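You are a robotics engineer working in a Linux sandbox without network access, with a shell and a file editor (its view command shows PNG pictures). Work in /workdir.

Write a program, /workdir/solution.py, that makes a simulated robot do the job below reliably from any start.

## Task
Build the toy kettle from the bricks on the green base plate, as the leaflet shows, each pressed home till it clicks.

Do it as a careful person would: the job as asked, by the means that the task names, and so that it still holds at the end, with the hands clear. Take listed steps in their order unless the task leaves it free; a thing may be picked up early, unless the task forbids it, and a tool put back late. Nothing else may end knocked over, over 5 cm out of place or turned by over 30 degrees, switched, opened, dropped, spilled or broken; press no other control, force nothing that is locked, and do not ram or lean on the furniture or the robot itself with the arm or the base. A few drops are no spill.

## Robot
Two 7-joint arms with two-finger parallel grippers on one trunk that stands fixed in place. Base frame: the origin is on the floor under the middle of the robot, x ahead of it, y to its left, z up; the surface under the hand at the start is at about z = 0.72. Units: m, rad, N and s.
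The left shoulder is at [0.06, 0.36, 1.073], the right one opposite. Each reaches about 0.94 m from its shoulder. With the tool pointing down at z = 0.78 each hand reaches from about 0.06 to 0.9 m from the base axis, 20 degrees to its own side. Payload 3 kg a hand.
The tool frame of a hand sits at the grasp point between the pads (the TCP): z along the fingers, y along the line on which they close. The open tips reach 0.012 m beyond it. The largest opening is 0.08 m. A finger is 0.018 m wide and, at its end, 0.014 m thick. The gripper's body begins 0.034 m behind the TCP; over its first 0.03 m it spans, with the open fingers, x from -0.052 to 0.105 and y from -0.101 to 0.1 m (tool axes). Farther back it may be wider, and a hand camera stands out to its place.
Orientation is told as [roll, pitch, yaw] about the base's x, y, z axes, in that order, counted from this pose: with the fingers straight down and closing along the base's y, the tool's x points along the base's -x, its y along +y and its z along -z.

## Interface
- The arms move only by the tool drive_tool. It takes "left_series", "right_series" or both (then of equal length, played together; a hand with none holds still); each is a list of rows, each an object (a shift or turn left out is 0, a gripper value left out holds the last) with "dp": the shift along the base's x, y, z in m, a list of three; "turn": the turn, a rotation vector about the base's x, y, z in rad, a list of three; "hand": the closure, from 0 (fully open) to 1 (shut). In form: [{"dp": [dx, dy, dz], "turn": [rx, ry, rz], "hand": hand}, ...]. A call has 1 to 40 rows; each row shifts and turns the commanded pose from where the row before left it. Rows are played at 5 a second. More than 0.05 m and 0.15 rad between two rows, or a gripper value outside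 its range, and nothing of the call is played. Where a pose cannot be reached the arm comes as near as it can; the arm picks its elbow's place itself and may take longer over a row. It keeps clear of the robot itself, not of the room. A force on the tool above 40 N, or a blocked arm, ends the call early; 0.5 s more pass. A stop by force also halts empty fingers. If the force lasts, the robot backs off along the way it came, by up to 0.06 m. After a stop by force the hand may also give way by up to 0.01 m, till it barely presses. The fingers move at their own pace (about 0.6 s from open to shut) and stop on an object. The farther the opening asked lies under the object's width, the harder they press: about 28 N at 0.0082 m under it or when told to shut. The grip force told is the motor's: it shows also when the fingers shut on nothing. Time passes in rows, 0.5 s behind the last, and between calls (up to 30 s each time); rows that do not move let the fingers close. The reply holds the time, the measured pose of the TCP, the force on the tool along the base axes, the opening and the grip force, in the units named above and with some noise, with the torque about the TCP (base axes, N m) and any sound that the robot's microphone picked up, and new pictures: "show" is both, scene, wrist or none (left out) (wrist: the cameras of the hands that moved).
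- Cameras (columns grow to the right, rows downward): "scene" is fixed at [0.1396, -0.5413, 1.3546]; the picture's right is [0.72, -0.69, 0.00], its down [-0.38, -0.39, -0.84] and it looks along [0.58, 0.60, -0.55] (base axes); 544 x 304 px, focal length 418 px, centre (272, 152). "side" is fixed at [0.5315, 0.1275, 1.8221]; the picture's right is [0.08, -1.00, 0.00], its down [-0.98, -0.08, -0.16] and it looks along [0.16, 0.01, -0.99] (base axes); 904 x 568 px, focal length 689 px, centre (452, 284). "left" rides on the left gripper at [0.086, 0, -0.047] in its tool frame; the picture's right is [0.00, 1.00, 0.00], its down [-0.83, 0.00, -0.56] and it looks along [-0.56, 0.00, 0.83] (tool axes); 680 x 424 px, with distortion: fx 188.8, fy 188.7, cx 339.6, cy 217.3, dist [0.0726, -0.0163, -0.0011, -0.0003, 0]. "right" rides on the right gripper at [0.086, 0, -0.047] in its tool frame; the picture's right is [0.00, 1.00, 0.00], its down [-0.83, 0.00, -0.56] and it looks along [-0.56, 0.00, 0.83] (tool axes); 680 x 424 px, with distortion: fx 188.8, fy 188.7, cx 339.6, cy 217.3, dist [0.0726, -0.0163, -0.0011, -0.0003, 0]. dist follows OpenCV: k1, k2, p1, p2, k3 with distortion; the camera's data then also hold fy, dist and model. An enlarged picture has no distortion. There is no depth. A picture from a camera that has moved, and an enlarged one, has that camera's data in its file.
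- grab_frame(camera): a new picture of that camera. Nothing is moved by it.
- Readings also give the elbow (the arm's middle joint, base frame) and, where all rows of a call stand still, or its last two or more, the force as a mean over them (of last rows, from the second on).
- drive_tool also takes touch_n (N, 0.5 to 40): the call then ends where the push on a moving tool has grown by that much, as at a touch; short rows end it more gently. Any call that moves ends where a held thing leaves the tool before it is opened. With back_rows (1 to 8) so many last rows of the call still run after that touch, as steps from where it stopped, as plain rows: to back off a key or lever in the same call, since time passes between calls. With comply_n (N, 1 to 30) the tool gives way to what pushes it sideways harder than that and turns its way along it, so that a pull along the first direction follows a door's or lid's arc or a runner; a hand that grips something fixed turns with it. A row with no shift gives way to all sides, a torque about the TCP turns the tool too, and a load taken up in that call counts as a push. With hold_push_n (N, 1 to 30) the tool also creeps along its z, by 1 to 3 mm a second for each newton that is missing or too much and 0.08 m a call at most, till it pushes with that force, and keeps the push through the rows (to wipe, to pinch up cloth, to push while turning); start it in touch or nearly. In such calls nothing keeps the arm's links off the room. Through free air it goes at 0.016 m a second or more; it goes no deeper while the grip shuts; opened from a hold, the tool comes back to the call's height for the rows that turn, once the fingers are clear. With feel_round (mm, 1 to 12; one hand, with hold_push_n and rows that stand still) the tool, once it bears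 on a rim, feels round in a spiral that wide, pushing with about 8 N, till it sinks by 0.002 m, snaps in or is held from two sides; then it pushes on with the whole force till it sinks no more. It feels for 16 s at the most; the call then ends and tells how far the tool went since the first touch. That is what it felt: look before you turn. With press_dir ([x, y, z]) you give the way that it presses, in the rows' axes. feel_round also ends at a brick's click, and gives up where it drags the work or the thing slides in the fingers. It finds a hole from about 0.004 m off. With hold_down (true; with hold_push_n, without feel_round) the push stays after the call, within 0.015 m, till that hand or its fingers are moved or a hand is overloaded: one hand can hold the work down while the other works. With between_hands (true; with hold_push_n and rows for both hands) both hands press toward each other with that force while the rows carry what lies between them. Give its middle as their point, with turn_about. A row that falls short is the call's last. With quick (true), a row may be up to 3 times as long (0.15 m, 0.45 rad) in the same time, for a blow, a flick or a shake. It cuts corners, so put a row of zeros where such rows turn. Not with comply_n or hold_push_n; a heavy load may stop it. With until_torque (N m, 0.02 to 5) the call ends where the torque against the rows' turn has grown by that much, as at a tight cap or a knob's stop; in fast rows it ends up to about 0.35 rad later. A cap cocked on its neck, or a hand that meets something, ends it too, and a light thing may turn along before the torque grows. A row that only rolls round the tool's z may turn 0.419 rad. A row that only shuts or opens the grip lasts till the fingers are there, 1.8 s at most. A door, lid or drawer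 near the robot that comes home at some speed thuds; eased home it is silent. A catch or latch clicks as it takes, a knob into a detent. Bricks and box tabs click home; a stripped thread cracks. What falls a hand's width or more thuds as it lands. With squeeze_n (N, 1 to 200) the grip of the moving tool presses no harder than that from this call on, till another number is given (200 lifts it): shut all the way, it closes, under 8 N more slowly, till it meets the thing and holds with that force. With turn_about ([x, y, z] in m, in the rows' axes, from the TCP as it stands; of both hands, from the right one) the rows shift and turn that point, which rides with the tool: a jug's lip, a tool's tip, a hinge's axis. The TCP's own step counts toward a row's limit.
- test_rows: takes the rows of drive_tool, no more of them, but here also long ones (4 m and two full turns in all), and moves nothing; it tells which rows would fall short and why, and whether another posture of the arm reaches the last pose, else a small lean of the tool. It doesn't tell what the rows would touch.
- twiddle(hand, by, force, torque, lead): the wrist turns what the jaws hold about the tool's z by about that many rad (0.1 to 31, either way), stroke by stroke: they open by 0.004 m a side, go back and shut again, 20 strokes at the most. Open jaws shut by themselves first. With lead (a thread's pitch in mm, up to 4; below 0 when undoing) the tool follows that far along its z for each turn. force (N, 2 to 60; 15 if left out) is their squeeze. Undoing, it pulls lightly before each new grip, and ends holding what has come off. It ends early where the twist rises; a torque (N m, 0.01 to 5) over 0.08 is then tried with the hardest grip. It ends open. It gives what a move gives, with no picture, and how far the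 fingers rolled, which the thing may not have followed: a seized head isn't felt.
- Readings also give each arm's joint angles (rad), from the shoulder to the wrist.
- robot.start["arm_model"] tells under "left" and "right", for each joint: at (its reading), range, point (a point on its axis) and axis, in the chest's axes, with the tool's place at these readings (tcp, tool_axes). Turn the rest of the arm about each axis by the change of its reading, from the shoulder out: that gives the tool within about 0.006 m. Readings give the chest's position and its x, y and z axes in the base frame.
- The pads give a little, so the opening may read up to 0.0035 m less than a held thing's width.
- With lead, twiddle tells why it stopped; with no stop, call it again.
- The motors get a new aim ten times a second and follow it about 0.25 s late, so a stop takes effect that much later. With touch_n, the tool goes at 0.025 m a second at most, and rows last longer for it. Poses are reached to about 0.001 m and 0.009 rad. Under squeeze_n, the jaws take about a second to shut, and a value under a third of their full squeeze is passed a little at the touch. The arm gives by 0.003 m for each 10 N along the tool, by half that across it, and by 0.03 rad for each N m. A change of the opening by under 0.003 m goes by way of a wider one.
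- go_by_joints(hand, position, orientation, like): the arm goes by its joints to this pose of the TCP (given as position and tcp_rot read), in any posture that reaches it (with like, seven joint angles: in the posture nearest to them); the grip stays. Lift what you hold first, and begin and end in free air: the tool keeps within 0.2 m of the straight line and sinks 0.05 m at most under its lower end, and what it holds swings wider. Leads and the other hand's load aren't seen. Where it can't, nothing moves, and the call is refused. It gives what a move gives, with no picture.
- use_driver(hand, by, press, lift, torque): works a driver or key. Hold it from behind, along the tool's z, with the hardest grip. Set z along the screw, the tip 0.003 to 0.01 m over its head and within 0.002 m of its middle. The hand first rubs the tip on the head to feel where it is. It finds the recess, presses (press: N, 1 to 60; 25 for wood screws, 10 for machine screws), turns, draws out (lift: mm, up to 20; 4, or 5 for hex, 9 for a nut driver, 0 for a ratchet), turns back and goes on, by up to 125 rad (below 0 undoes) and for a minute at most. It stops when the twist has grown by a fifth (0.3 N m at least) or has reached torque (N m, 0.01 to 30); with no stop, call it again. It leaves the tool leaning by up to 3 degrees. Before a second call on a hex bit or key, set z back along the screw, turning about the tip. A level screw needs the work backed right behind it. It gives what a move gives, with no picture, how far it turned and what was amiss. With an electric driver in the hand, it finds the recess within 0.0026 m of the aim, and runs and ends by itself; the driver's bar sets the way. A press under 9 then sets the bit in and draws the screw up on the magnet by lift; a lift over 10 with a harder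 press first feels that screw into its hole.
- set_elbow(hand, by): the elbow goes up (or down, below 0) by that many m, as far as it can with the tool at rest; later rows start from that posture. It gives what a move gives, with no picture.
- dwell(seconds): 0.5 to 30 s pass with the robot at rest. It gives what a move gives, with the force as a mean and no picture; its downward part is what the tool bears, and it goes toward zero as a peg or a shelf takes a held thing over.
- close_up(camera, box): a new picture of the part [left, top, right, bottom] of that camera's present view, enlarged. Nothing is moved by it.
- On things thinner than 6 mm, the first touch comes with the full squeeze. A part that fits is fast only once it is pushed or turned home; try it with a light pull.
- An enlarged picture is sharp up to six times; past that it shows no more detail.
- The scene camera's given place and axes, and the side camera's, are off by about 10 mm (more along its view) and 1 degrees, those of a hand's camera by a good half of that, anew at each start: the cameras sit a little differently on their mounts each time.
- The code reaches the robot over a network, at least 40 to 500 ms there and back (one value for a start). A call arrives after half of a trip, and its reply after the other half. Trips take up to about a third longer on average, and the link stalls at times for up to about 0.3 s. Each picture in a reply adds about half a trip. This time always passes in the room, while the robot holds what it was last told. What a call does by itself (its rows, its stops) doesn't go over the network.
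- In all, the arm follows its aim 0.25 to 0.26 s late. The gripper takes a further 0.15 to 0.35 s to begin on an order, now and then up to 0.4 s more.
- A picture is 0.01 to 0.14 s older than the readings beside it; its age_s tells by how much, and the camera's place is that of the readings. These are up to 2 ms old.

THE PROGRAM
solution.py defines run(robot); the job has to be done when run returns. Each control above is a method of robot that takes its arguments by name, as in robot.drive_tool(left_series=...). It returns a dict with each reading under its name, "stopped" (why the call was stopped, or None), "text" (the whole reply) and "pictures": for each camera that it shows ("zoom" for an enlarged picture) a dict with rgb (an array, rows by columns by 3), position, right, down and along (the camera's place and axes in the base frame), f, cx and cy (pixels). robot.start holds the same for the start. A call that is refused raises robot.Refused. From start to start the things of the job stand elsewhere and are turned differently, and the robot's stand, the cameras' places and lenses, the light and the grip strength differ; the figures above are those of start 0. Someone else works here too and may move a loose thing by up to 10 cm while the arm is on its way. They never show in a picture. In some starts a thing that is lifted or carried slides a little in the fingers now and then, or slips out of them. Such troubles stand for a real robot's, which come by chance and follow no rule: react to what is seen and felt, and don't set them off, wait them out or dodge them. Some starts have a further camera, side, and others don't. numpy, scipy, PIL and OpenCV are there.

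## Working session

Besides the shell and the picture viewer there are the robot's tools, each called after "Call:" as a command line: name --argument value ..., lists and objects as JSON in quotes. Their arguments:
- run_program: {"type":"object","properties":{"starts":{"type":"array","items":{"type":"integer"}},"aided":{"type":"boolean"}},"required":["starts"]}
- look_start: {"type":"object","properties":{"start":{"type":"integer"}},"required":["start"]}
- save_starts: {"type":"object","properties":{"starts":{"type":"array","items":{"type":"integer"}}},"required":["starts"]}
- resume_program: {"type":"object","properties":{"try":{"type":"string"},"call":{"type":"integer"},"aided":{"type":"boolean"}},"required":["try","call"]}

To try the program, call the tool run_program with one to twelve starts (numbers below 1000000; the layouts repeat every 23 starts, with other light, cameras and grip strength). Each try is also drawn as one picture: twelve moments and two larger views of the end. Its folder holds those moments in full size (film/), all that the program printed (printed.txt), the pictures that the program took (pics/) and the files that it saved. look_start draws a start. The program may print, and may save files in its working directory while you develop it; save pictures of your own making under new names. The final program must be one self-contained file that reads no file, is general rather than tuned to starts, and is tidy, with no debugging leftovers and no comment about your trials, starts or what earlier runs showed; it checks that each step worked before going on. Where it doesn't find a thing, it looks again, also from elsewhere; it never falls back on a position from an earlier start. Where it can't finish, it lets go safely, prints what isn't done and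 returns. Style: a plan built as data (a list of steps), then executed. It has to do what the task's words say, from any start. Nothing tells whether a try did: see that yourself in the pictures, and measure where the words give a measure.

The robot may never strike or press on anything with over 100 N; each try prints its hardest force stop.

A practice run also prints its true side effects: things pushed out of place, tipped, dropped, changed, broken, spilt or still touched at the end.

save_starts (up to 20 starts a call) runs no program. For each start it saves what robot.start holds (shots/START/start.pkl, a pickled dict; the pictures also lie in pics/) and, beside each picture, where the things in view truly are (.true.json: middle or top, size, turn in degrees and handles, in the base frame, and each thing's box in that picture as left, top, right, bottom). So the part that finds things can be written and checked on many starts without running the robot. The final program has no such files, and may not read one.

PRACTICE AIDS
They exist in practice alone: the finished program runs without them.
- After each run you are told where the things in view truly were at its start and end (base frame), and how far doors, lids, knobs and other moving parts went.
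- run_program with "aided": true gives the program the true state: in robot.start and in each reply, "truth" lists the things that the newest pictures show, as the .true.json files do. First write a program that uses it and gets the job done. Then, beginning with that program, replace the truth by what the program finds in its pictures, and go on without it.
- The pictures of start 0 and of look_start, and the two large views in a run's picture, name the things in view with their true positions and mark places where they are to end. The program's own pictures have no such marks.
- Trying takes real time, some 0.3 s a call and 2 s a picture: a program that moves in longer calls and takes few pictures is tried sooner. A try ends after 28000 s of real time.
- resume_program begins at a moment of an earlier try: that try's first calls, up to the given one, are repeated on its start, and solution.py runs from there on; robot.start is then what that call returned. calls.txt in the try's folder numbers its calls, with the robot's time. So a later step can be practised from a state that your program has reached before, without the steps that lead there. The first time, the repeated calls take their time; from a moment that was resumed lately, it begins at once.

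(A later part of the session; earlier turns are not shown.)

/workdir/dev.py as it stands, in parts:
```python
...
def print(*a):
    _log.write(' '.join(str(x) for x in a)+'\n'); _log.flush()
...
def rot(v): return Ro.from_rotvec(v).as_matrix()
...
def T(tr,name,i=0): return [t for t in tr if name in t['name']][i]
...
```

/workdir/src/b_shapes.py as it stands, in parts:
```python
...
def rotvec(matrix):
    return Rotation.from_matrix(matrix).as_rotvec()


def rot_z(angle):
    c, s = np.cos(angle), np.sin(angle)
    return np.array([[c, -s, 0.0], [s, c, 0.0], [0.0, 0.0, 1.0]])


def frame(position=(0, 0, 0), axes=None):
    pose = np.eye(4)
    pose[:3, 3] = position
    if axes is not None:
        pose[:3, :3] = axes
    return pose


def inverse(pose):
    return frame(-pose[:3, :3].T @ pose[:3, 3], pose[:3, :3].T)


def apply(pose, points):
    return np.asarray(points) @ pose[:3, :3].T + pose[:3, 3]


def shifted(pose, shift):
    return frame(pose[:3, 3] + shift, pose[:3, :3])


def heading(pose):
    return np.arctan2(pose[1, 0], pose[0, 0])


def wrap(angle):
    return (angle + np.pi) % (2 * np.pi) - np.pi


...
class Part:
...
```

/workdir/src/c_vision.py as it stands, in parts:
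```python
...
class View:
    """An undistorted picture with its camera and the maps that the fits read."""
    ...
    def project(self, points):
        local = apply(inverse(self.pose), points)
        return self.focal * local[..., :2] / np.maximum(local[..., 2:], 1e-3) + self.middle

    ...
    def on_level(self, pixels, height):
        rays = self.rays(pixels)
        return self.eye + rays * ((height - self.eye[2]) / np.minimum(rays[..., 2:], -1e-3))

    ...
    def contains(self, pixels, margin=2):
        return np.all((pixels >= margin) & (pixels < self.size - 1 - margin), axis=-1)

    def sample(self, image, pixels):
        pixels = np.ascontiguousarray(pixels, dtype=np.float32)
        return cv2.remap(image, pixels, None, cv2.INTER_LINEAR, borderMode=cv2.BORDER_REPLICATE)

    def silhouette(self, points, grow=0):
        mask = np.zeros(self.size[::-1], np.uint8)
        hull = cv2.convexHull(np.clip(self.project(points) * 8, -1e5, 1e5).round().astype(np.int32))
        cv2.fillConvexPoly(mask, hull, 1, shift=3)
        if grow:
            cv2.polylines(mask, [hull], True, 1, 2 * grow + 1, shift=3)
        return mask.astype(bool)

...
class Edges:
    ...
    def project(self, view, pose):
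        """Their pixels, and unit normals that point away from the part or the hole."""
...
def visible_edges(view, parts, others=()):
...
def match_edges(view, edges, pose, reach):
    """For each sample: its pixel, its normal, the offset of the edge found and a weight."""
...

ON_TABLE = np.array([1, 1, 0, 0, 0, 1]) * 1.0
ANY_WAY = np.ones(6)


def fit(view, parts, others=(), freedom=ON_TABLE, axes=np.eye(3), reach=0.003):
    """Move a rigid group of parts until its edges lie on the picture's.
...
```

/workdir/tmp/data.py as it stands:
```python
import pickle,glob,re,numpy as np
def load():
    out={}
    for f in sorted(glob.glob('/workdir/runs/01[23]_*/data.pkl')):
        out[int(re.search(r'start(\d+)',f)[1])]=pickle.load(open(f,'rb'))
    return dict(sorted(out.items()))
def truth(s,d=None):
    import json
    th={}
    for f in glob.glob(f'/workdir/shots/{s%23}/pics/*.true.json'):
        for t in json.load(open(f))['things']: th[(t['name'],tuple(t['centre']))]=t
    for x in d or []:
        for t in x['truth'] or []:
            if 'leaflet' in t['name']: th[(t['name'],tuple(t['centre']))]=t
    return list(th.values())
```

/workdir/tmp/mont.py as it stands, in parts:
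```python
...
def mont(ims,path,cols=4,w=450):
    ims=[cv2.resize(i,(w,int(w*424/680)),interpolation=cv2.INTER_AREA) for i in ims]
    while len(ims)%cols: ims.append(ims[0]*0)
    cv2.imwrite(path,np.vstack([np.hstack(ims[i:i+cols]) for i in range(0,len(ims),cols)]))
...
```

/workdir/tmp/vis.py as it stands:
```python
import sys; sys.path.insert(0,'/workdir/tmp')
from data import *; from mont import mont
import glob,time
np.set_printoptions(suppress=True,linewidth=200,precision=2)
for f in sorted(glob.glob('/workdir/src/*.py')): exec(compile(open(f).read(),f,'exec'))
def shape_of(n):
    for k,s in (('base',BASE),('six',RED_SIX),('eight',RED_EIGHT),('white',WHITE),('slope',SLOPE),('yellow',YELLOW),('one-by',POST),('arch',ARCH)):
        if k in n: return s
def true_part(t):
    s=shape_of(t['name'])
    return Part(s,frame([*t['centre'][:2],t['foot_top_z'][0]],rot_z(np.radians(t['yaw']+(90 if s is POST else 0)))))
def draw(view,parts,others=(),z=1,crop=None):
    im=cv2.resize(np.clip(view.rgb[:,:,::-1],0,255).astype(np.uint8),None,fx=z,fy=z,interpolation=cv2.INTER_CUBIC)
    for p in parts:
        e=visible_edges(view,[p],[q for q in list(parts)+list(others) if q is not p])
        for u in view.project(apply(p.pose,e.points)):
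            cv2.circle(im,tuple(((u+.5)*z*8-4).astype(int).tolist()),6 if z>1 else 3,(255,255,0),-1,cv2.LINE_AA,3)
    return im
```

View /workdir/tmp/g.png

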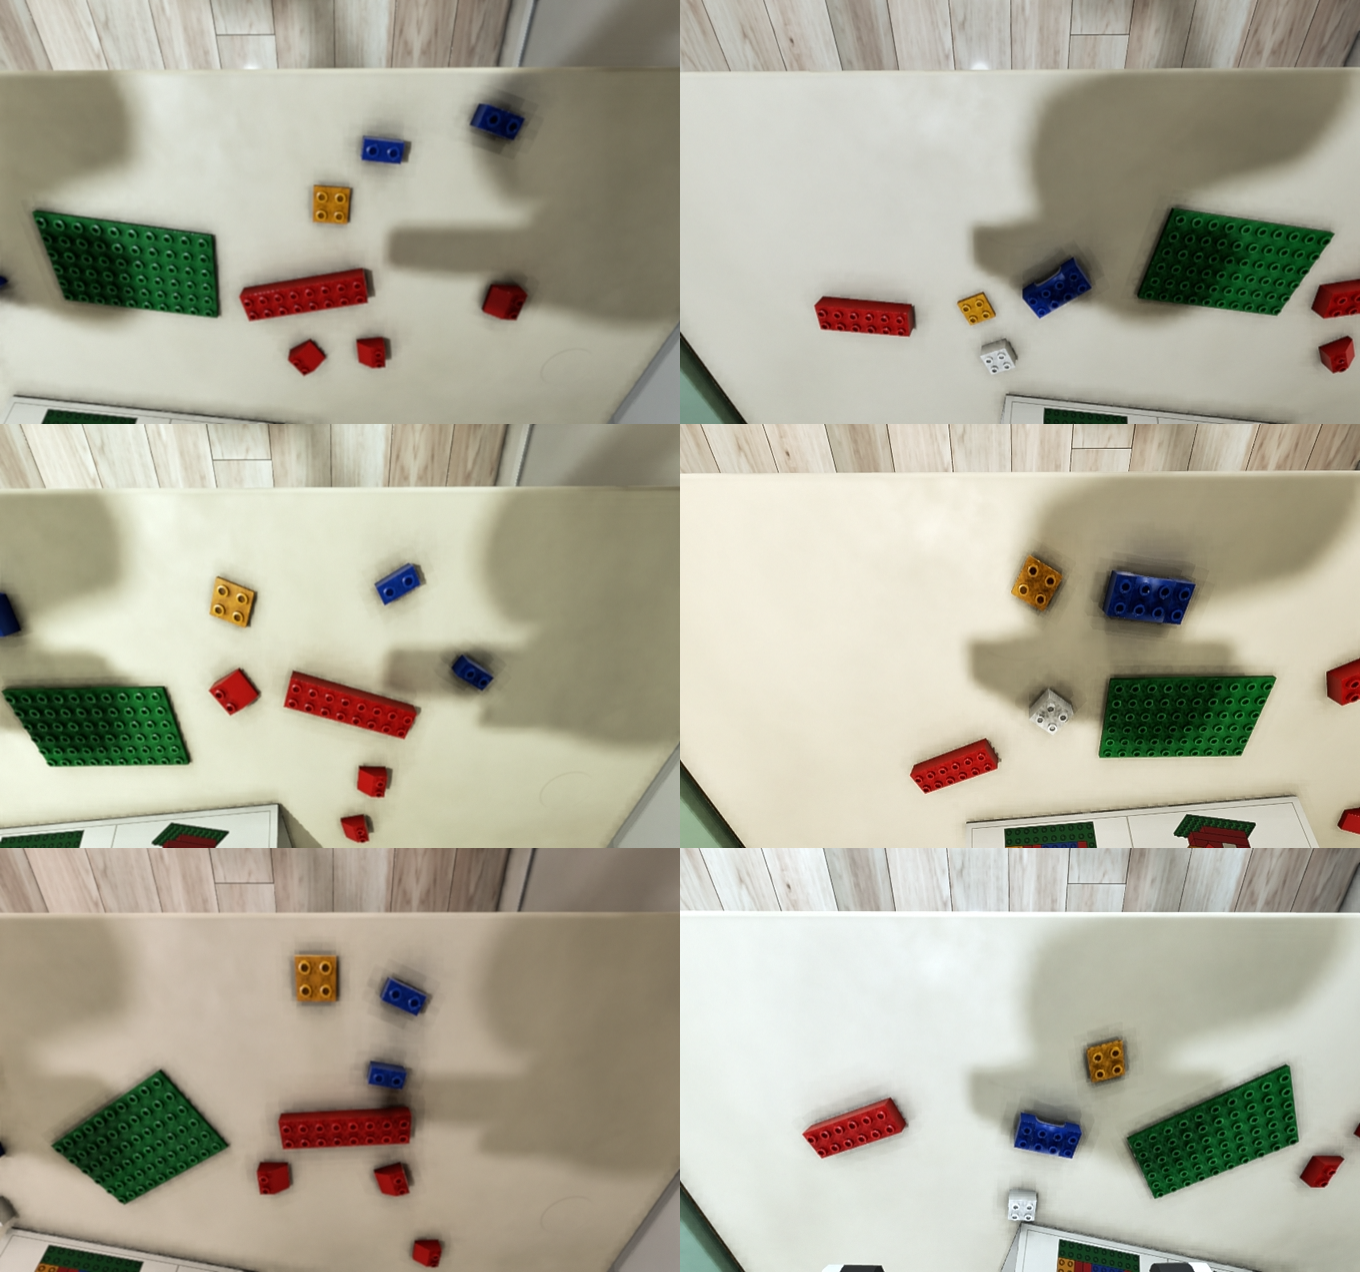

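```bash
cd /workdir && cat > tmp/t1.py <<'E'
exec(open('/workdir/tmp/vis.py').read())
D=load()
R0=np.diag([-1.,1,-1])
for s in D:
  for h in ('left','right'):
    A=[];y=[];rv=[]
    for x in D[s]:
        if x['hand']!=h: continue
        R=Rotation.from_euler('xyz',x['rpy']).as_matrix()@R0
        A.append(np.c_[R,np.eye(3)]); y.append(np.array(x['pic']['position'])-x['pos'])
        v=View(x['pic']); rv.append(rotvec(R.T@v.given[:3,:3]))
    A=np.vstack(A);y=np.concatenate(y)
    p=np.linalg.lstsq(A,y,rcond=None)[0]
    r=y-A@p
    if s in(0,2,3,6,8,11,12,13):print(s,h,p*1e3,'res',r.std()*1e3,np.abs(r).max()*1e3,np.mean(rv,0),np.std(rv,0)*1e3)
print({k:v for k,v in D[0][1]['pic'].items() if k!='rgb'}, D[0][1]['pos'],D[0][1]['rpy'])
E
python tmp/t1.py
```

```text
0 left [ 85.82  -0.02 -47.3    1.1    0.21   0.3 ] res 0.1742298208249103 0.598143665597406 [-0.47 -0.47  1.52] [0.55 0.57 0.76]
0 right [ 85.76   0.09 -47.34  -0.76   0.39   0.69] res 0.46384971139712033 1.4693837619131067 [-0.47 -0.47  1.52] [2.04 1.2  2.82]
2 left [ 85.68   0.06 -47.81   0.81   0.32  -0.31] res 0.16623853112966192 0.40152868267481073 [-0.47 -0.47  1.52] [0.54 0.82 0.58]
2 right [ 85.72   0.08 -47.11  -0.64   0.45   0.47] res 0.2577049344207499 0.5471115619426827 [-0.47 -0.47  1.52] [0.76 1.21 0.58]
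3 left [ 85.78   0.01 -47.76   0.     0.98  -0.26] res 0.17471997742677492 0.5993297507166027 [-0.47 -0.47  1.52] [0.8  1.49 0.68]
3 right [ 85.88  -0.29 -46.86  -0.83  -0.14   0.7 ] res 0.2838772438241275 0.5662750708190118 [-0.47 -0.47  1.52] [1.42 1.64 1.58]
6 left [ 85.79   0.   -47.46   0.76  -0.71   0.08] res 0.1491934800702515 0.2970130346563668 [-0.47 -0.47  1.52] [0.85 0.77 0.61]
6 right [ 85.8   -0.37 -46.32  -0.26   0.91   1.15] res 0.3233252894143691 0.830118550029034 [-0.47 -0.47  1.52] [1.87 1.71 0.66]
8 left [ 85.91   0.11 -47.45  -0.1   -1.04   0.07] res 0.20028618912201393 0.5439774918859566 [-0.47 -0.47  1.52] [1.14 0.82 0.57]
8 right [ 85.45  -0.32 -46.73   0.02   0.12   0.9 ] res 0.244805431247787 0.5983740218807694 [-0.47 -0.47  1.52] [1.24 0.96 0.66]
11 left [ 85.79  -0.03 -47.02   0.4    0.79   0.48] res 0.16613856357508305 0.36788953041891337 [-0.47 -0.47  1.52] [1.66 0.75 0.83]
11 right [ 88.05  -0.13 -45.5   -0.91   0.31   0.63] res 0.2221294277094067 0.5395028572209026 [-0.47 -0.47  1.52] [1.3  1.4  1.27]
12 left [ 85.72  -0.15 -47.23  -0.36   0.94   0.29] res 0.15718003662921157 0.3982350047892491 [-0.47 -0.47  1.52] [0.78 1.17 0.58]
12 right [ 85.93   0.09 -46.94  -0.68  -0.72   0.57] res 0.30920724157219154 0.6538341350991322 [-0.47 -0.47  1.52] [1.15 2.07 1.73]
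13 left [ 85.49  -0.   -46.71  -0.78   0.02   0.3 ] res 0.16961323511688503 0.36689719069321614 [-0.47 -0.47  1.52] [0.84 0.76 0.4 ]
13 right [ 85.68  -0.33 -47.96   0.21  -0.34  -0.28] res 0.16475296460851357 0.3041098117542648 [-0.47 -0.47  1.52] [1.13 0.67 0.45]
{'position': array([0.6 , 0.3 , 1.03]), 'right': array([-0.,  1., -0.]), 'down': array([0.83, 0.  , 0.56]), 'along': array([ 0.56, -0.  , -0.83]), 'f': 332.9, 'cx': 338.9, 'cy': 313.4, 'age_s': 0.047} [0.6801, 0.3002, 0.9809] [0.0, 0.0, 0.0]
```

```bash
cd /workdir && cat > src/d_finding.py <<'E'
# ---------------------------------------------------------------------------- finding

SURE = 0.5


def patches(view, colour, allowed):
    """The connected patches of a colour that lie wholly in the picture."""
    mask = ((view.colours[colour] > 0.5) & allowed).astype(np.uint8)
    mask = cv2.morphologyEx(mask, cv2.MORPH_CLOSE, np.ones((3, 3), np.uint8))
    for contour in cv2.findContours(mask, cv2.RETR_EXTERNAL, cv2.CHAIN_APPROX_NONE)[0]:
        if len(contour) > 30 and view.contains(contour[:, 0]).mean() > 0.9:
            yield cv2.drawContours(np.zeros_like(mask), [contour], -1, 1, -1).astype(bool)


def outline_guesses(view, shape, mask, level):
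    """The poses on the table in which the shape covers most of a patch, with that share."""
    pixels = np.argwhere(mask)[:, ::-1]
    height = level + shape.height / 2
    centre = view.on_level(pixels.mean(axis=0), height)
    zoom = min(1.0, 900 / view.scale(centre))
    margin = int(view.scale(centre) * 2.5 * np.hypot(*shape.half)) + 4
    corner = pixels.min(axis=0) - margin
    crop = np.full((np.ptp(pixels, axis=0) + 2 * margin)[::-1], -2.0, np.float32)
    crop[tuple((pixels - corner).T[::-1])] = 1.0
    crop = cv2.resize(crop, None, fx=zoom, fy=zoom, interpolation=cv2.INTER_AREA)
    guesses = []
    for yaw in np.arange(0, 2 * np.pi / shape.symmetry - 1e-6, np.radians(5)):
        pose = frame([*centre[:2], level], rot_z(yaw))
        hull = (view.project(apply(pose, shape.hull)) - corner) * zoom
        start = np.floor(hull.min(axis=0))
        template = np.zeros(np.ceil(hull.max(axis=0) - start + 1).astype(int)[::-1], np.float32)
        if np.any(np.greater(template.shape, crop.shape)):
            return []
        cv2.fillConvexPoly(template, cv2.convexHull(((hull - start) * 8).astype(np.int32)), 1.0, shift=3)
        _, cover, _, place = cv2.minMaxLoc(cv2.matchTemplate(crop, template, cv2.TM_CCORR))
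        moved = view.on_level(view.project(centre) + (place - start) / zoom, height)
        guesses.append((cover / zoom ** 2 / len(pixels), Part(shape, shifted(pose, moved - centre))))
    return distinct(guesses, 6 if shape.sloped else 2)


def distinct(guesses, count):
    """The best of some (merit, part) pairs, no two of them turned nearly alike."""
    kept = []
    for merit, part in sorted(guesses, key=lambda guess: -guess[0]):
        n = part.shape.symmetry
        if all(abs(wrap(n * (heading(part.pose) - heading(other.pose)))) > 0.3 * n for _, other in kept):
            kept.append((merit, part))
    return kept[:count]


def find_coloured(view, shapes, level, allowed, others):
    found = []
    for mask in patches(view, shapes[0].colour, allowed):
        whole = mask.sum()
        while mask.sum() > max(0.08 * whole, 60):
            guesses = [guess for shape in shapes for guess in outline_guesses(view, shape, mask, level)]
            best = max((cover for cover, _ in guesses), default=0.0)
            fits = [(cover, fit(view, [part], others)) for cover, part in guesses if cover > max(0.7 * best, 0.1)]
            _, part = max(fits, key=lambda pair: pair[0] * pair[1].quality ** 2, default=(0, None))
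            if part is None or part.quality < SURE:
                break
            found.append(part)
            mask = mask & ~view.silhouette(apply(part.pose, part.shape.hull), 2)
    return found


def find_white(view, shapes, level, allowed, others):
    """White hardly differs from the table, so it is sought by its edges where there is fine detail."""
    shape, = shapes
    height = level + shape.height
    grey = np.log(view.rgb.mean(axis=2) + 10)
    scale = view.scale(view.on_level(view.size / 2, height))
    plain = cv2.erode(((view.colours["white"] > 0.6) & allowed).astype(np.uint8), np.ones((7, 7), np.uint8))
    spot = cv2.getStructuringElement(cv2.MORPH_ELLIPSE, (int(0.004 * scale) * 2 + 1,) * 2)
    detail = cv2.GaussianBlur(cv2.morphologyEx(grey, cv2.MORPH_BLACKHAT, spot) * plain, (0, 0), 0.009 * scale)
    slopes = cv2.merge([cv2.Sobel(grey, cv2.CV_32F, *order) * plain / 8 for order in ((1, 0), (0, 1))])
    shifts = np.array(list(product(np.arange(-14, 15) * 0.001, repeat=2)))
    found = []
    for _ in range(4):
        pixel = np.array(cv2.minMaxLoc(detail)[3])
        cv2.circle(detail, pixel.tolist(), int(0.03 * scale), 0.0, -1)
        centre = view.on_level(pixel, height)
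        moves = shifts * view.scale(centre)
        guesses = []
        for yaw in np.radians(np.arange(0, 90, 7.5)):
            part = Part(shape, frame([*centre[:2], level], rot_z(yaw)))
            edges = visible_edges(view, [part], others)
            if len(edges.points) > 20:
                pixels, normals = edges.project(view, part.pose)
                rise = np.sum(view.sample(slopes, pixels[None] + moves[:, None]) * normals, axis=2)
                merit = np.clip(np.where(edges.types == HOLE, 2 * rise, np.abs(rise)), -0.04, 0.04).mean(axis=1)
                moved = view.on_level(pixel + moves[merit.argmax()], height)
                guesses.append((merit.max(), replace(part, pose=shifted(part.pose, moved - centre))))
        found += [fit(view, [part], others, reach=0.002) for _, part in distinct(guesses, 2)]
    return sorted((part for part in found if part.quality >= SURE), key=lambda part: -part.quality)[:1]


def find_parts(view, shapes, level, others=(), screens=()):
    """All parts of these shapes that stand on the table, apart from the known others."""
    allowed = np.ones(view.size[::-1], bool)
    for points in (*screens, *(apply(other.pose, other.shape.hull) for other in others)):
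        if apply(inverse(view.pose), points)[:, 2].max() > 0:
            allowed &= ~view.silhouette(points)
    found = []
    for colour in sorted({shape.colour for shape in shapes}):
        finder = find_white if colour == "white" else find_coloured
        found += finder(view, [shape for shape in shapes if shape.colour == colour], level, allowed, others)
    return found


E
cat > tmp/t2.py <<'E'
exec(open('/workdir/tmp/vis.py').read())
D=load()
def leaf_pts(t):
    y=np.radians(t['yaw']); P=frame([*t['centre'][:2],0.72],rot_z(y))
    return apply(P,[[sx*.21,yy,zz] for sx in(-1,1) for yy,zz in((-.0965,0),(0.03,.265))])
names=sys.argv[1]
for s in D:
    tr=truth(s,D[s]); T=[true_part(t) for t in tr if 'leaflet' not in t['name'] and shape_of(t['name'])]
    L=leaf_pts([t for t in tr if 'leaflet' in t['name']][0])
    seen=set(); msg=[]; t0=time.time(); qs=[]
    for i,x in enumerate(D[s]):
        if not x['name'].startswith(names): continue
        v=View(x['pic'])
        F=find_parts(v,SHAPES,0.72,screens=[L] if names=='survey' else [])
        for p in F:
            d=[np.linalg.norm(p.pose[:2,3]-q.pose[:2,3]) for q in T]; j=int(np.argmin(d)); q=T[j]
            n=p.shape.symmetry; dy=np.degrees(wrap(n*(heading(p.pose)-heading(q.pose)))/n)
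            if q.shape is p.shape and d[j]<0.018 and abs(dy)<8: seen.add(j); qs.append(p.quality)
            else: msg.append(f"BAD[{i}] {p.shape.name[:14]} q{p.quality:.2f} {p.pose[:2,3]} near {q.shape.name[:14]} {d[j]*1e3:.0f}mm {dy:.0f}deg")
    print(s,f'{time.time()-t0:.1f}s minq {min(qs):.2f}','missing',[q.shape.name for j,q in enumerate(T) if j not in seen],*msg,sep=' | ')
E
python tmp/t2.py survey
```

```text
0 | 1.8s minq 0.53 | missing | []
1 | 1.7s minq 0.58 | missing | []
2 | 1.4s minq 0.59 | missing | []
3 | 1.7s minq 0.51 | missing | ['red two-by-eight brick'] | BAD[1] red two-by-six q0.51 [0.74 0.37] near red two-by-eig 24mm 0deg
4 | 1.7s minq 0.51 | missing | [] | BAD[3] red sloped bri q0.60 [0.91 0.28] near red sloped bri 19mm -6deg
5 | 1.5s minq 0.50 | missing | ['red two-by-six brick', 'white two-by-two brick']
6 | 1.6s minq 0.51 | missing | []
8 | 1.5s minq 0.53 | missing | ['red two-by-eight brick', 'red sloped brick', 'blue one-by-two brick']
11 | 1.6s minq 0.54 | missing | ['red two-by-six brick', 'white two-by-two brick', 'blue arch brick']
12 | 1.5s minq 0.57 | missing | []
13 | 1.6s minq 0.52 | missing | ['red two-by-eight brick', 'red sloped brick', 'blue one-by-two brick', 'blue one-by-two brick', 'yellow two-by-two plate']
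15 | 1.5s minq 0.51 | missing | ['red two-by-six brick', 'red two-by-eight brick', 'white two-by-two brick']
19 | 1.6s minq 0.51 | missing | ['white two-by-two brick'] | BAD[1] white two-by-t q0.60 [ 0.87 -0.11] near white two-by-t 7mm 26deg
20 | 1.5s minq 0.50 | missing | ['green base plate']
22 | 1.6s minq 0.54 | missing | []
```

```bash
cd /workdir && python - <<'E'
import re
s=open('src/c_vision.py').read()
s=s.replace("""ON_TABLE = np.array([1, 1, 0, 0, 0, 1]) * 1.0
ANY_WAY = np.ones(6)
""","""ON_TABLE = np.array([0.02, 0.02, 0.0002, 0.001, 0.001, 0.5])
ANY_WAY = np.array([0.02, 0.02, 0.02, 0.1, 0.1, 0.5])
""")
open('src/c_vision.py','w').write(s)
s=open('src/d_finding.py').read()
s+='''def find_plate(view, level):
    """The base plate as a camera of uncertain seat sees it, or None."""
    masks = sorted(patches(view, "green", True), key=np.count_nonzero)[-3:]
    guesses = [part for mask in masks for cover, part in outline_guesses(view, BASE, mask, level) if cover > 0.7]
    fits = [fit(view, [part], freedom=ANY_WAY, reach=0.005) for part in guesses]
    fits = [fit(view, [part], freedom=ANY_WAY) for part in fits]
    return max((part for part in fits if part.quality >= SURE), key=lambda part: part.quality, default=None)


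def turned_like(part, yaw):
    """The same part, described by that of its symmetric poses that heads nearest to a yaw."""
    step = 2 * np.pi / part.shape.symmetry
    turn = step * round(wrap(yaw - heading(part.pose)) / step)
    return replace(part, pose=part.pose @ frame(axes=rot_z(turn)))


def calibrate(sightings):
    """From (camera name, view, plate) triples: each camera's true seat, the plate's pose, the misfit."""
    names = sorted({name for name, _, _ in sightings})
    guess = sightings[0][2].pose
    matches = []
    for name, view, plate in sightings:
        plate = turned_like(plate, heading(guess))
        edges = visible_edges(view, [plate])
        pixels, normals, offsets, weights = match_edges(view, edges, plate.pose, 2.0)
        matches.append((name, view, edges.points, pixels + normals * offsets[:, None], normals, weights))

    def unpack(x):
        seats = {name: frame(seat[:3], rot(seat[3:])) for name, seat in zip(names, x[4:].reshape(-1, 6))}
        return seats, frame(guess[:3, 3] + x[:3], rot_z(heading(guess) + x[3]))

    def misfits(x):
        seats, pose = unpack(x)
        for name, view, points, pixels, normals, weights in matches:
            local = apply(inverse(view.given @ seats[name]) @ pose, points)
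            seen = view.focal * local[:, :2] / local[:, 2:] + view.middle
            yield weights * np.sum((seen - pixels) * normals, axis=1)

    solved = least_squares(lambda x: np.concatenate([*misfits(x), 30 * x[4:]]), np.zeros(4 + 6 * len(names)),
                           loss="soft_l1", f_scale=0.7, x_scale=0.01)
    return *unpack(solved.x), max(np.mean(np.abs(misfit)) for misfit in misfits(solved.x))


'''
open('src/d_finding.py','w').write(s)
E
cat > tmp/t3.py <<'E'
exec(open('/workdir/tmp/vis.py').read())
D=load(); out={}
for s in D:
    tr=truth(s,D[s]); P=[true_part(t) for t in tr if 'base' in t['name']][0]
    S=[];t0=time.time();q=[]
    for x in D[s]:
        if x['name']=='cal':
            v=View(x['pic']); p=find_plate(v,0.72)
            q.append(round(p.quality,2) if p else None)
            if p: S.append((x['hand'],v,p))
    seats,pose,mis=calibrate(S)
    out[s]=(seats,pose)
    print(s,f'{time.time()-t0:.1f}s',q,f'mis {mis:.2f}','plate err',(pose[:3,3]-P.pose[:3,3])*1e3,*[np.r_[c[:3,3]*1e3,np.degrees(rotvec(c[:3,:3]))].round(1) for c in seats.values()])
pickle.dump(out,open('tmp/cal.pkl','wb'))
E
python tmp/t3.py
```

```text
0 1.8s [0.92, 0.89, 0.87, 0.87, 0.88, None] mis 0.44 plate err [1.08 0.42 0.51] [ 2.5 -5.8 -0.4 -0.4 -0.6  0.4] [ 1.1 -1.5 -3.7 -0.2 -0.6  0.6]
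1 1.1s [None, 0.94, None, None, None, 0.92] mis 0.39 plate err [0.69 0.89 3.12] [-0.7  0.2  0.3  0.1  0.9 -0.3]
2 1.3s [0.94, 0.9, 0.9, None, None, None] mis 0.39 plate err [ 0.5  -1.36  4.  ] [ 0.6 -0.2 -0.6  0.  -0.1  0.1] [ 0.6  4.1  1.5 -0.7 -0.3 -0. ]
3 1.2s [0.94, None, 0.95, None, None, None] mis 0.35 plate err [-2.86 -1.59  2.25] [-2.   1.5 -4.6 -1.1  0.3 -0. ] [ 0.8 -1.   5.1 -0.4  0.1  0.2]
4 1.3s [None, 0.93, 0.91, None, None, None] mis 0.32 plate err [-0.52 -1.82  4.09] [ 0.9 -1.4 -0.9 -0.1 -0.2 -1. ]
5 1.2s [None, 0.92, 0.9, None, None, None] mis 0.33 plate err [-0.77  0.07  3.62] [ 1.2 -1.4 -1.   0.2 -0.1  0.4]
6 1.5s [0.94, 0.93, 0.94, None, 0.82, 0.94] mis 0.46 plate err [ 1.21 -1.12  0.19] [-0.6 -1.5 11.1 -0.3 -0.  -0. ] [-1.4  3.3 11.3  0.3  0.6  0.1]
8 1.1s [0.94, None, 0.93, None, None, None] mis 0.36 plate err [-3.22 -2.54 -3.9 ] [-0.8  2.7 -3.  -0.3 -0.2 -0. ] [ 1.9 -1.7  3.2  0.7  0.1 -0. ]
11 1.4s [None, 0.9, 0.93, None, None, 0.92] mis 0.46 plate err [0.75 0.32 0.74] [ 5.  -2.9  5.4 -0.1  0.1 -0.1]
12 1.3s [0.85, 0.96, 0.93, None, None, None] mis 0.50 plate err [-0.49 -1.91  7.11] [-1.2  4.3  2.   0.2  0.1 -0.2] [ 1.2 -1.5 -0.5 -0.1 -0.3 -0.3]Traceback (most recent call last):
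  File "/workdir/tmp/t3.py", line 11, in <module>
    seats,pose,mis=calibrate(S)
                   ~~~~~~~~~^^^
  File "/workdir/src/d_finding.py", line 130, in calibrate
    guess = sightings[0][2].pose
            ~~~~~~~~~^^^
IndexError: list index out of range
```

```bash
cd /workdir && cat > tmp/t1.py <<'E'
exec(open('/workdir/tmp/vis.py').read())
D=load()
ims=[]
for s in (2,13):
    for x in D[s]:
        if x['name'] in('cal',): ims.append(x['pic']['rgb'][:,:,::-1])
mont(ims,'tmp/g.png',3,440)
E
python tmp/t1.py
```

```text
(no output)
```

View /workdir/tmp/g.png

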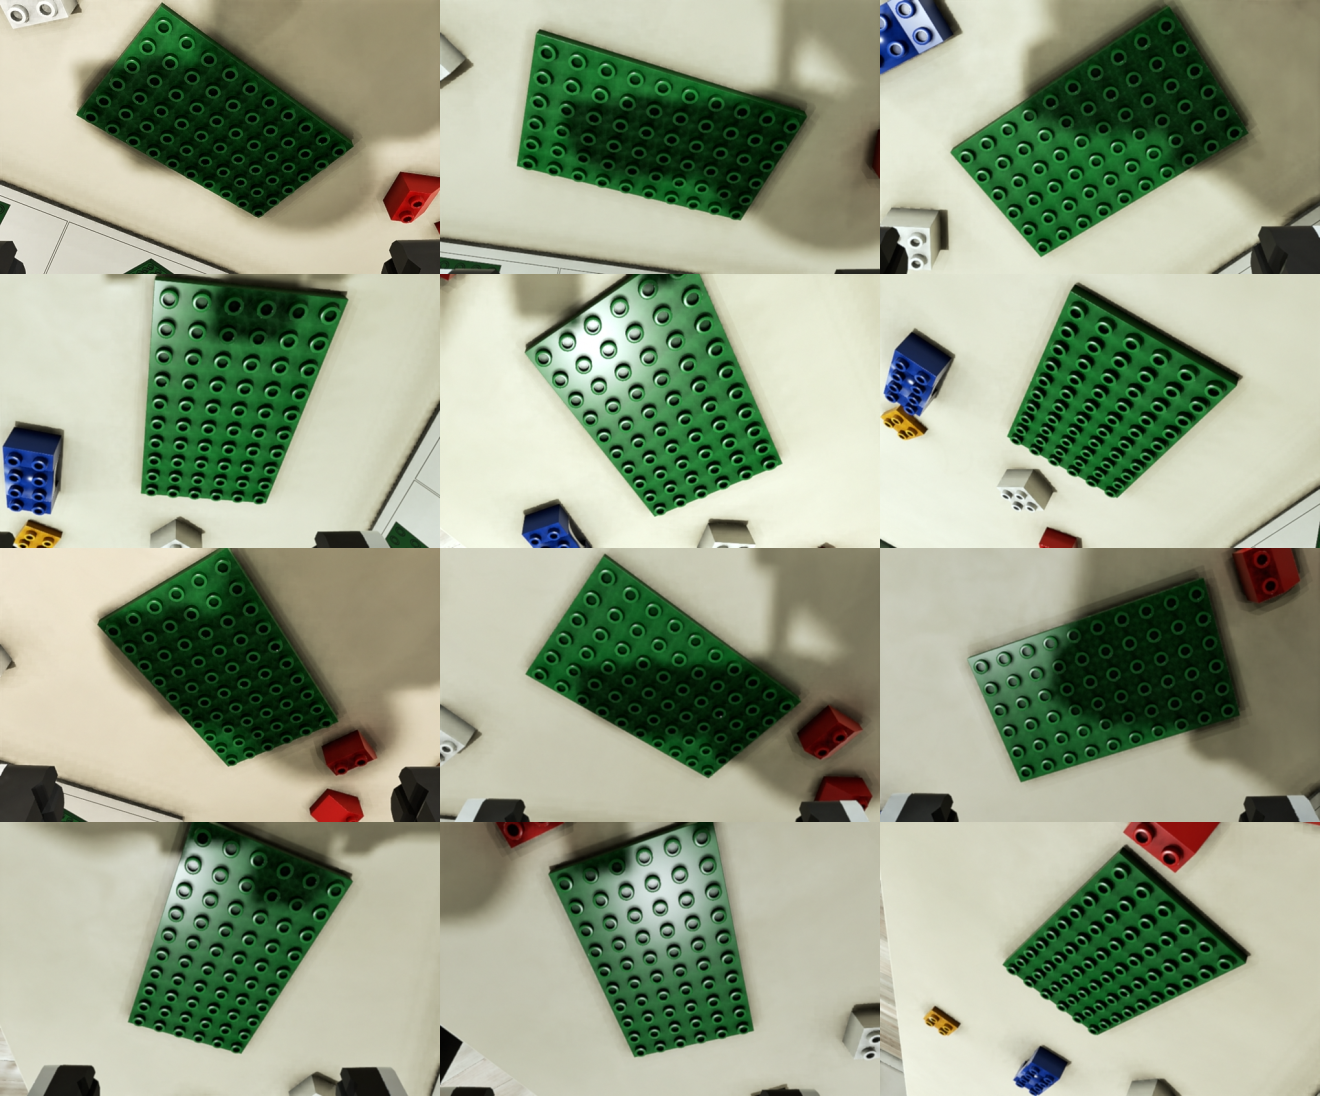

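```bash
cd /workdir && cat > tmp/t1.py <<'E'
exec(open('/workdir/tmp/vis.py').read())
D=load()
for s in (2,13):
    P=[true_part(t) for t in truth(s,D[s]) if 'base' in t['name']][0]
    for x in D[s]:
        if x['name'] in('cal',):
            v=View(x['pic']); masks=sorted(patches(v,'green',True),key=np.count_nonzero)[-1:]
            print(s,[m.sum() for m in masks],end=' ')
            for m in masks:
                for c,p in outline_guesses(v,BASE,m,0.72)[:1]:
                    f=fit(v,[p],freedom=ANY_WAY,reach=0.005)
                    print(round(c,2),(p.pose[:3,3]-P.pose[:3,3])*1e3,round(np.degrees(wrap(2*(heading(p.pose)-heading(P.pose)))/2),1),round(f.quality,2),(f.pose[:3,3]-P.pose[:3,3])*1e3,end=' ')
            print()
E
python tmp/t1.py
```

```text
2 [np.int64(68732)] 0.81 [-5.21 -3.82  0.  ] -1.0 0.94 [-5.34 -5.26  0.85] 
2 [np.int64(79720)] 0.89 [ 2.86 -1.64  0.  ] -1.0 0.9 [ 1.03 -1.45  3.75] 
2 [np.int64(87804)] 0.95 [ 1.75 -1.72  0.  ] -1.0 0.89 [ 0.73 -1.75  3.4 ] 
2 [np.int64(78518)] 0.54 [-0.54 -7.38  0.  ] -1.0 0.2 [-0.04 -6.84 -0.71] 
2 [np.int64(58906)] -0.12 [ 0.29 -0.67  0.  ] -1.0 0.81 [-0.14  0.89  3.5 ] 
2 [np.int64(63173)] 0.62 [  1.06 -13.02   0.  ] -1.0 0.43 [ 1.35 -9.1   2.63] 
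13 [np.int64(64815)] 0.64 [-9.91 -1.54  0.  ] 3.0 0.95 [-5.7   0.69 -6.48] 
13 [np.int64(70685)] 0.51 [-1.01  1.7   0.  ] -2.0 0.92 [  7.08   6.25 -11.39] 
13 [np.int64(74422)] 0.55 [1.21 2.32 0.  ] -2.0 0.89 [  5.7   -0.22 -13.65] 
13 [np.int64(59990)] -0.12 [-2.37 -9.13  0.  ] -2.0 0.21 [ -1.54 -15.85  -6.78] 
13 [np.int64(44335)] -0.76 [-1.7  -4.48  0.  ] 3.0 0.78 [ -4.19  -9.21 -11.29] 
13 [np.int64(55623)] 0.3 [  1.78 -13.1    0.  ] 8.0 0.26 [  0.77 -10.3   -1.14] 
```

```bash
cd /workdir && python - <<'E'
s=open('src/d_finding.py').read()
a=s.index('def patches'); b=s.index('def distinct')
s=s[:a]+'''def patches(view, colour, allowed):
    """The connected patches of a colour that lie mostly within the picture."""
    mask = ((view.colours[colour] > 0.5) & allowed).astype(np.uint8)
    mask = cv2.morphologyEx(mask, cv2.MORPH_CLOSE, np.ones((3, 3), np.uint8))
    for contour in cv2.findContours(mask, cv2.RETR_EXTERNAL, cv2.CHAIN_APPROX_NONE)[0]:
        if len(contour) > 30 and view.contains(contour[:, 0]).mean() > 0.8:
            yield cv2.drawContours(np.zeros_like(mask), [contour], -1, 1, -1).astype(bool)


def outline_guesses(view, shape, mask, level):
    """The poses on the table in which the shape covers most of a patch, with that share."""
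    height = level + shape.height / 2
    border = cv2.convexHull(cv2.findNonZero(mask.astype(np.uint8)))
    gain = np.where(cv2.fillConvexPoly(np.zeros(mask.shape, np.uint8), border, 1), mask, -1.0).astype(np.float32)
    ground = view.on_level(border[:, 0], height)
    centre = (ground.min(axis=0) + ground.max(axis=0)) / 2
    half = np.ptp(ground, axis=0).max() / 2 + np.hypot(*shape.half) + 0.01
    if half > 0.3:
        return []
    cell = max(0.001, half / 90)
    steps = np.arange(-half, half, cell)
    grid = centre + np.stack([*np.meshgrid(steps, steps), np.zeros((len(steps),) * 2)], axis=2)
    pixels = view.project(grid)
    plan = view.sample(gain, pixels) * view.contains(pixels, 0)
    guesses = []
    for yaw in np.arange(0, 2 * np.pi / shape.symmetry - 1e-6, np.radians(4)):
        pose = frame([*centre[:2], level], rot_z(yaw))
        hull = (view.on_level(view.project(apply(pose, shape.hull)), height) - grid[0, 0])[:, :2] / cell
        start = np.floor(hull.min(axis=0))
        size = np.minimum(np.ceil(hull.max(axis=0) - start + 1).astype(int), len(steps))
        template = cv2.fillConvexPoly(np.zeros(size[::-1], np.float32),
                                      cv2.convexHull(((hull - start) * 8).astype(np.int32)), 1.0, shift=3)
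        cover = cv2.GaussianBlur(cv2.matchTemplate(plan, template, cv2.TM_CCORR), (0, 0), 1.5)
        _, best, _, place = cv2.minMaxLoc(cover)
        guesses.append((best / max(np.sum(plan > 0.5), 1), Part(shape, shifted(pose, [*(place - start) * cell, 0]))))
    return distinct(guesses, 6 if shape.sloped else 2)


'''+s[b:]
a=s.index('def find_plate'); b=s.index('def turned_like')
s=s[:a]+'''def find_plate(view, level):
    """The base plate as a camera of uncertain seat sees it, or None."""
    fits = []
    for mask in sorted(patches(view, "green", True), key=np.count_nonzero)[-3:]:
        guesses = [guess for lift in (-0.012, 0.0, 0.012) for guess in outline_guesses(view, BASE, mask, level + lift)]
        for cover, part in sorted(guesses, key=lambda guess: -guess[0])[:3]:
            if cover > 0.6:
                fits.append(fit(view, [fit(view, [part], freedom=ANY_WAY, reach=0.005)], freedom=ANY_WAY))
    return max((part for part in fits if part.quality >= 0.7), key=lambda part: part.quality, default=None)


'''+s[b:]
open('src/d_finding.py','w').write(s)
E
python tmp/t3.py
```

```text
0 4.5s [0.92, 0.89, 0.87, 0.87, 0.88, 0.8] mis 0.45 plate err [1.13 0.52 0.19] [ 2.9 -5.5 -0.1 -0.3 -0.7  0.6] [ 1.9 -1.6 -3.4 -0.1 -0.7  0.8]
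1 3.5s [0.96, 0.94, 0.88, 0.86, 0.82, 0.92] mis 0.52 plate err [0.03 0.45 0.53] [-1.7 -1.7  2.   0.1  1.1 -0.6] [-0.8  4.4 -4.3 -0.1  0.7 -0.1]
2 3.7s [0.94, 0.9, 0.9, 0.87, 0.82, 0.92] mis 0.47 plate err [ 0.82 -0.13  0.01] [ 2.3 -0.9  2.7  0.2 -0.2  0.1] [ 1.4  2.7  5.4 -0.7 -0.3 -0. ]
3 3.5s [0.94, 0.91, 0.95, 0.9, 0.85, 0.87] mis 0.51 plate err [ 0.58  1.62 -0.02] [ 3.8  1.7 -2.1 -1.1  0.1  0.2] [ 1.9  1.6  9.6 -0.4 -0.1  0.4]
4 4.1s [0.96, 0.93, 0.91, 0.85, 0.81, 0.95] mis 0.49 plate err [-0.3  -0.52  0.59] [ 2.1 -3.   2.3 -0.1 -0.2 -0.7] [ 0.6  6.5 -6.6 -0.1  0.2 -0.1]
5 3.4s [0.9, 0.92, 0.9, 0.89, 0.81, 0.93] mis 0.53 plate err [-0.18  1.35  0.45] [ 1.3 -2.6  2.1  0.1  0.1  0.1] [  0.8   3.2 -13.6  -0.4  -0.5  -0. ]
6 3.2s [0.94, 0.93, 0.94, 0.89, 0.82, 0.94] mis 0.46 plate err [ 1.17 -1.15  0.21] [-0.4 -1.5 11.1 -0.3 -0.1  0. ] [-1.2  3.3 11.3  0.3  0.6  0.1]
8 3.6s [0.94, 0.9, 0.93, 0.86, 0.77, 0.85] mis 0.62 plate err [-0.43 -1.39 -0.43] [ 2.6  7.1 -5.9  0.1 -0.3  0.4] [ 2.4  2.6  1.9  0.7 -0.2  0.4]
11 4.3s [0.93, 0.9, 0.93, 0.84, 0.81, 0.92] mis 0.48 plate err [0.28 0.53 0.24] [ 6.7 -3.2  5.7 -0.  -0.2  0.2] [ 4.6 10.5 -7.6 -0.9 -0.2  0.8]
12 4.2s [0.85, 0.96, 0.93, 0.91, 0.83, 0.95] mis 0.50 plate err [-0.67  0.13  0.73] [ 2.   2.1  7.5  0.4 -0.2  0.3] [ 5.2 -4.   5.4 -0.1 -0.6  0.2]
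13 4.6s [0.95, 0.91, 0.88, 0.81, 0.77, 0.84] mis 0.53 plate err [-0.8   0.18 -0.02] [  1.7   0.2 -14.8   0.4  -1.1   0.1] [-1.2  4.2 -3.4 -0.4 -0.5 -0. ]
15 4.5s [0.9, 0.91, 0.9, 0.85, 0.77, 0.92] mis 0.47 plate err [-0.82 -1.25  0.42] [ -2.   -2.9 -12.9   0.   -0.1   0.4] [ 3.8 -0.5 -7.8 -0.1 -0.9 -0.5]
19 4.3s [0.95, 0.91, 0.95, 0.86, 0.84, 0.87] mis 0.53 plate err [ 1.22 -0.67  0.05] [ 1.1 -2.3 -0.3  0.2 -0.2 -0.2] [-2.5  2.5 -4.6  0.1  0.6  0.2]
20 3.8s [0.92, 0.97, 0.91, 0.92, 0.86, 0.95] mis 0.49 plate err [-1.01  0.14  0.4 ] [-5.2 -2.1  7.4 -0.2  0.4  0. ] [ 6.2 -7.   3.6  0.6 -0.  -0. ]
22 3.4s [0.94, 0.96, 0.94, 0.85, 0.83, 0.9] mis 0.41 plate err [-1.28 -0.22 -0.18] [ 1.2 -3.4  0.  -0.1  0.2 -0.2] [-0.6  0.8 16.3  0.2 -0.  -0.1]
```

```bash
cd /workdir && cat >> tmp/vis.py <<'E'
R0=np.diag([-1.,1,-1])
def debias(D):
    for s in D:
        for h in ('left','right'):
            X=[x for x in D[s] if x['hand']==h]
            b=np.median([np.array(x['pic']['position'])-x['pos']-Rotation.from_euler('xyz',x['rpy']).as_matrix()@R0@[0.0858,0,-0.0473] for x in X],axis=0)
            for x in X: x['pic']['position']=np.array(x['pic']['position'])-b
    return D
def leaf_pts(t):
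    y=np.radians(t['yaw']); P=frame([*t['centre'][:2],0.72],rot_z(y))
    return apply(P,[[sx*.21,yy,zz] for sx in(-1,1) for yy,zz in((-.0965,0),(0.03,.265))])
E
sed -i 's/D=load()/D=debias(load())/' tmp/t3.py tmp/t2.py && python tmp/t3.py | cut -d']' -f2,3 
cat > tmp/t4.py <<'E'
exec(open('/workdir/tmp/vis.py').read())
D=debias(load()); C=pickle.load(open('tmp/cal.pkl','rb'))
res={};err={};ims=[]
for s in D:
    T=[true_part(t) for t in truth(s,D[s]) if 'leaflet' not in t['name'] and shape_of(t['name'])]
    for x in D[s]:
        if not x['name'].startswith('near'): continue
        v=View(x['pic'],C[s][0][x['hand']]); sh=shape_of(x['name'])
        q=min((t for t in T if t.shape is sh),key=lambda t:np.linalg.norm(v.project(t.centre)-v.size/2))
        f=fit(v,[q],[t for t in T if t is not q]); g=fit(v,[f],[t for t in T if t is not q],freedom=ANY_WAY,reach=0.001)
        err.setdefault(sh.name,[]).append(np.r_[(f.pose[:3,3]-q.pose[:3,3])*1e3,np.degrees(wrap(heading(f.pose)-heading(q.pose))),f.quality,(g.pose[2,3]-0.72)*1e3,g.quality])
        e=visible_edges(v,[f]); px,n,o,w=match_edges(v,e,f.pose,0.001*v.scale(f.centre))
        for k,m in (('outline',e.outline),('crease',(e.types==BODY)&~e.outline),('rim',e.types==RIM),('hole',e.types==HOLE)):
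            if (w[m]>0.5).any(): res.setdefault((sh.name[:10],k),[]).append(np.median(o[m&(w>0.5)])/v.scale(f.centre)*1e3)
        if sh in(SLOPE,ARCH,WHITE) and s in(0,3):
            c=v.project(f.centre).astype(int); im=draw(v,[f],z=2); r=int(v.scale(f.centre)*0.035*2)
            ims.append(cv2.getRectSubPix(im,(int(r*2*1.6),r*2),(float(c[0]*2),float(c[1]*2))))
for k,e in err.items(): e=np.array(e); print(k[:14],len(e),'mean',e.mean(0),'sd',e.std(0),'minq',e[:,4].min().round(2))
print({k:round(float(np.mean(r)),2) for k,r in res.items()})
mont(ims[:9],'tmp/g.png',3,500)
E
python tmp/t4.py
```

```text
 mis 0.45 plate err [ 0.09  0.31 -0.04] [ 2.9 -5.5 -0.1 -0.3 -0.7  0.6
 mis 0.52 plate err [ 0.36 -0.63  0.31] [-1.7 -1.7  2.   0.1  1.1 -0.6
 mis 0.47 plate err [-0.08 -0.52 -0.13] [ 2.3 -0.9  2.7  0.2 -0.2  0.1
 mis 0.51 plate err [ 0.59  0.62 -0.24] [ 3.8  1.6 -2.1 -1.1  0.1  0.2
 mis 0.49 plate err [0.35 0.05 0.3 ] [ 2.1 -3.   2.3 -0.1 -0.2 -0.7
 mis 0.53 plate err [0.03 0.25 0.19] [ 1.3 -2.6  2.1  0.1  0.1  0.1
 mis 0.46 plate err [ 0.4  -0.47 -0.01] [-0.4 -1.5 11.1 -0.3 -0.1  0. 
 mis 0.62 plate err [-0.34 -0.49 -0.69] [ 2.6  7.1 -5.9  0.1 -0.3  0.4
 mis 0.48 plate err [-0.16 -0.25  0.04] [ 6.7 -3.2  5.7 -0.  -0.2  0.2
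 mis 0.49 plate err [-0.25 -0.67  0.44] [ 2.   2.1  7.5  0.4 -0.2  0.3
 mis 0.54 plate err [-0.14  0.3   0.27] [  1.7   0.2 -14.8   0.4  -1.1   0.1
 mis 0.47 plate err [ 0.01 -0.96  0.12] [ -2.   -2.9 -12.9   0.   -0.1   0.4
 mis 0.52 plate err [ 0.49 -0.18 -0.22] [ 1.1 -2.3 -0.3  0.2 -0.2 -0.2
 mis 0.49 plate err [ 0.04 -0.35 -0.  ] [-5.2 -2.1  7.4 -0.2  0.4  0. 
 mis 0.41 plate err [-0.38 -0.37 -0.44] [ 1.2 -3.4  0.  -0.1  0.2 -0.2
red two-by-six 15 mean [-0.03 -0.18 -0.03 -0.16  0.9  -0.24  0.92] sd [0.73 0.58 0.09 0.46 0.03 0.45 0.03] minq 0.84
white two-by-t 15 mean [ 0.05  0.22 -0.06 -0.06  0.85 -0.74  0.85] sd [0.58 0.47 0.05 0.5  0.07 0.6  0.06] minq 0.73
yellow two-by- 30 mean [ 0.03 -0.18 -0.03  0.04  0.92 -0.45  0.91] sd [0.61 0.6  0.03 0.4  0.06 0.65 0.06] minq 0.78
blue arch bric 15 mean [ 0.04 -0.29 -0.09 -0.01  0.93 -0.58  0.93] sd [0.66 0.67 0.08 0.33 0.03 0.4  0.03] minq 0.82
red two-by-eig 15 mean [ 0.13 -0.09 -0.01  0.02  0.86 -0.13  0.86] sd [0.48 0.42 0.08 0.48 0.03 0.32 0.03] minq 0.82
red sloped bri 45 mean [ 0.23 -0.27 -0.04 -0.18  0.74 -0.86  0.75] sd [0.59 0.48 0.02 0.61 0.05 0.61 0.04] minq 0.6
blue one-by-tw 30 mean [ 0.25 -0.17 -0.06 -0.24  0.89 -1.58  0.89] sd [0.46 0.45 0.01 0.48 0.04 0.47 0.03] minq 0.81
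{('red two-by', 'outline'): -0.13, ('red two-by', 'crease'): -0.09, ('red two-by', 'rim'): -0.05, ('red two-by', 'hole'): -0.09, ('white two-', 'outline'): -0.09, ('white two-', 'crease'): -0.15, ('white two-', 'rim'): -0.03, ('white two-', 'hole'): -0.09, ('yellow two', 'outline'): -0.09, ('yellow two', 'crease'): -0.08, ('yellow two', 'rim'): -0.05, ('yellow two', 'hole'): -0.06, ('blue arch ', 'outline'): -0.13, ('blue arch ', 'crease'): -0.08, ('blue arch ', 'rim'): -0.03, ('blue arch ', 'hole'): -0.08, ('red sloped', 'outline'): -0.08, ('red sloped', 'crease'): -0.04, ('red sloped', 'rim'): -0.03, ('red sloped', 'hole'): -0.06, ('blue one-b', 'outline'): -0.19, ('blue one-b', 'crease'): -0.2, ('blue one-b', 'rim'): 0.03, ('blue one-b', 'hole'): -0.06}
```

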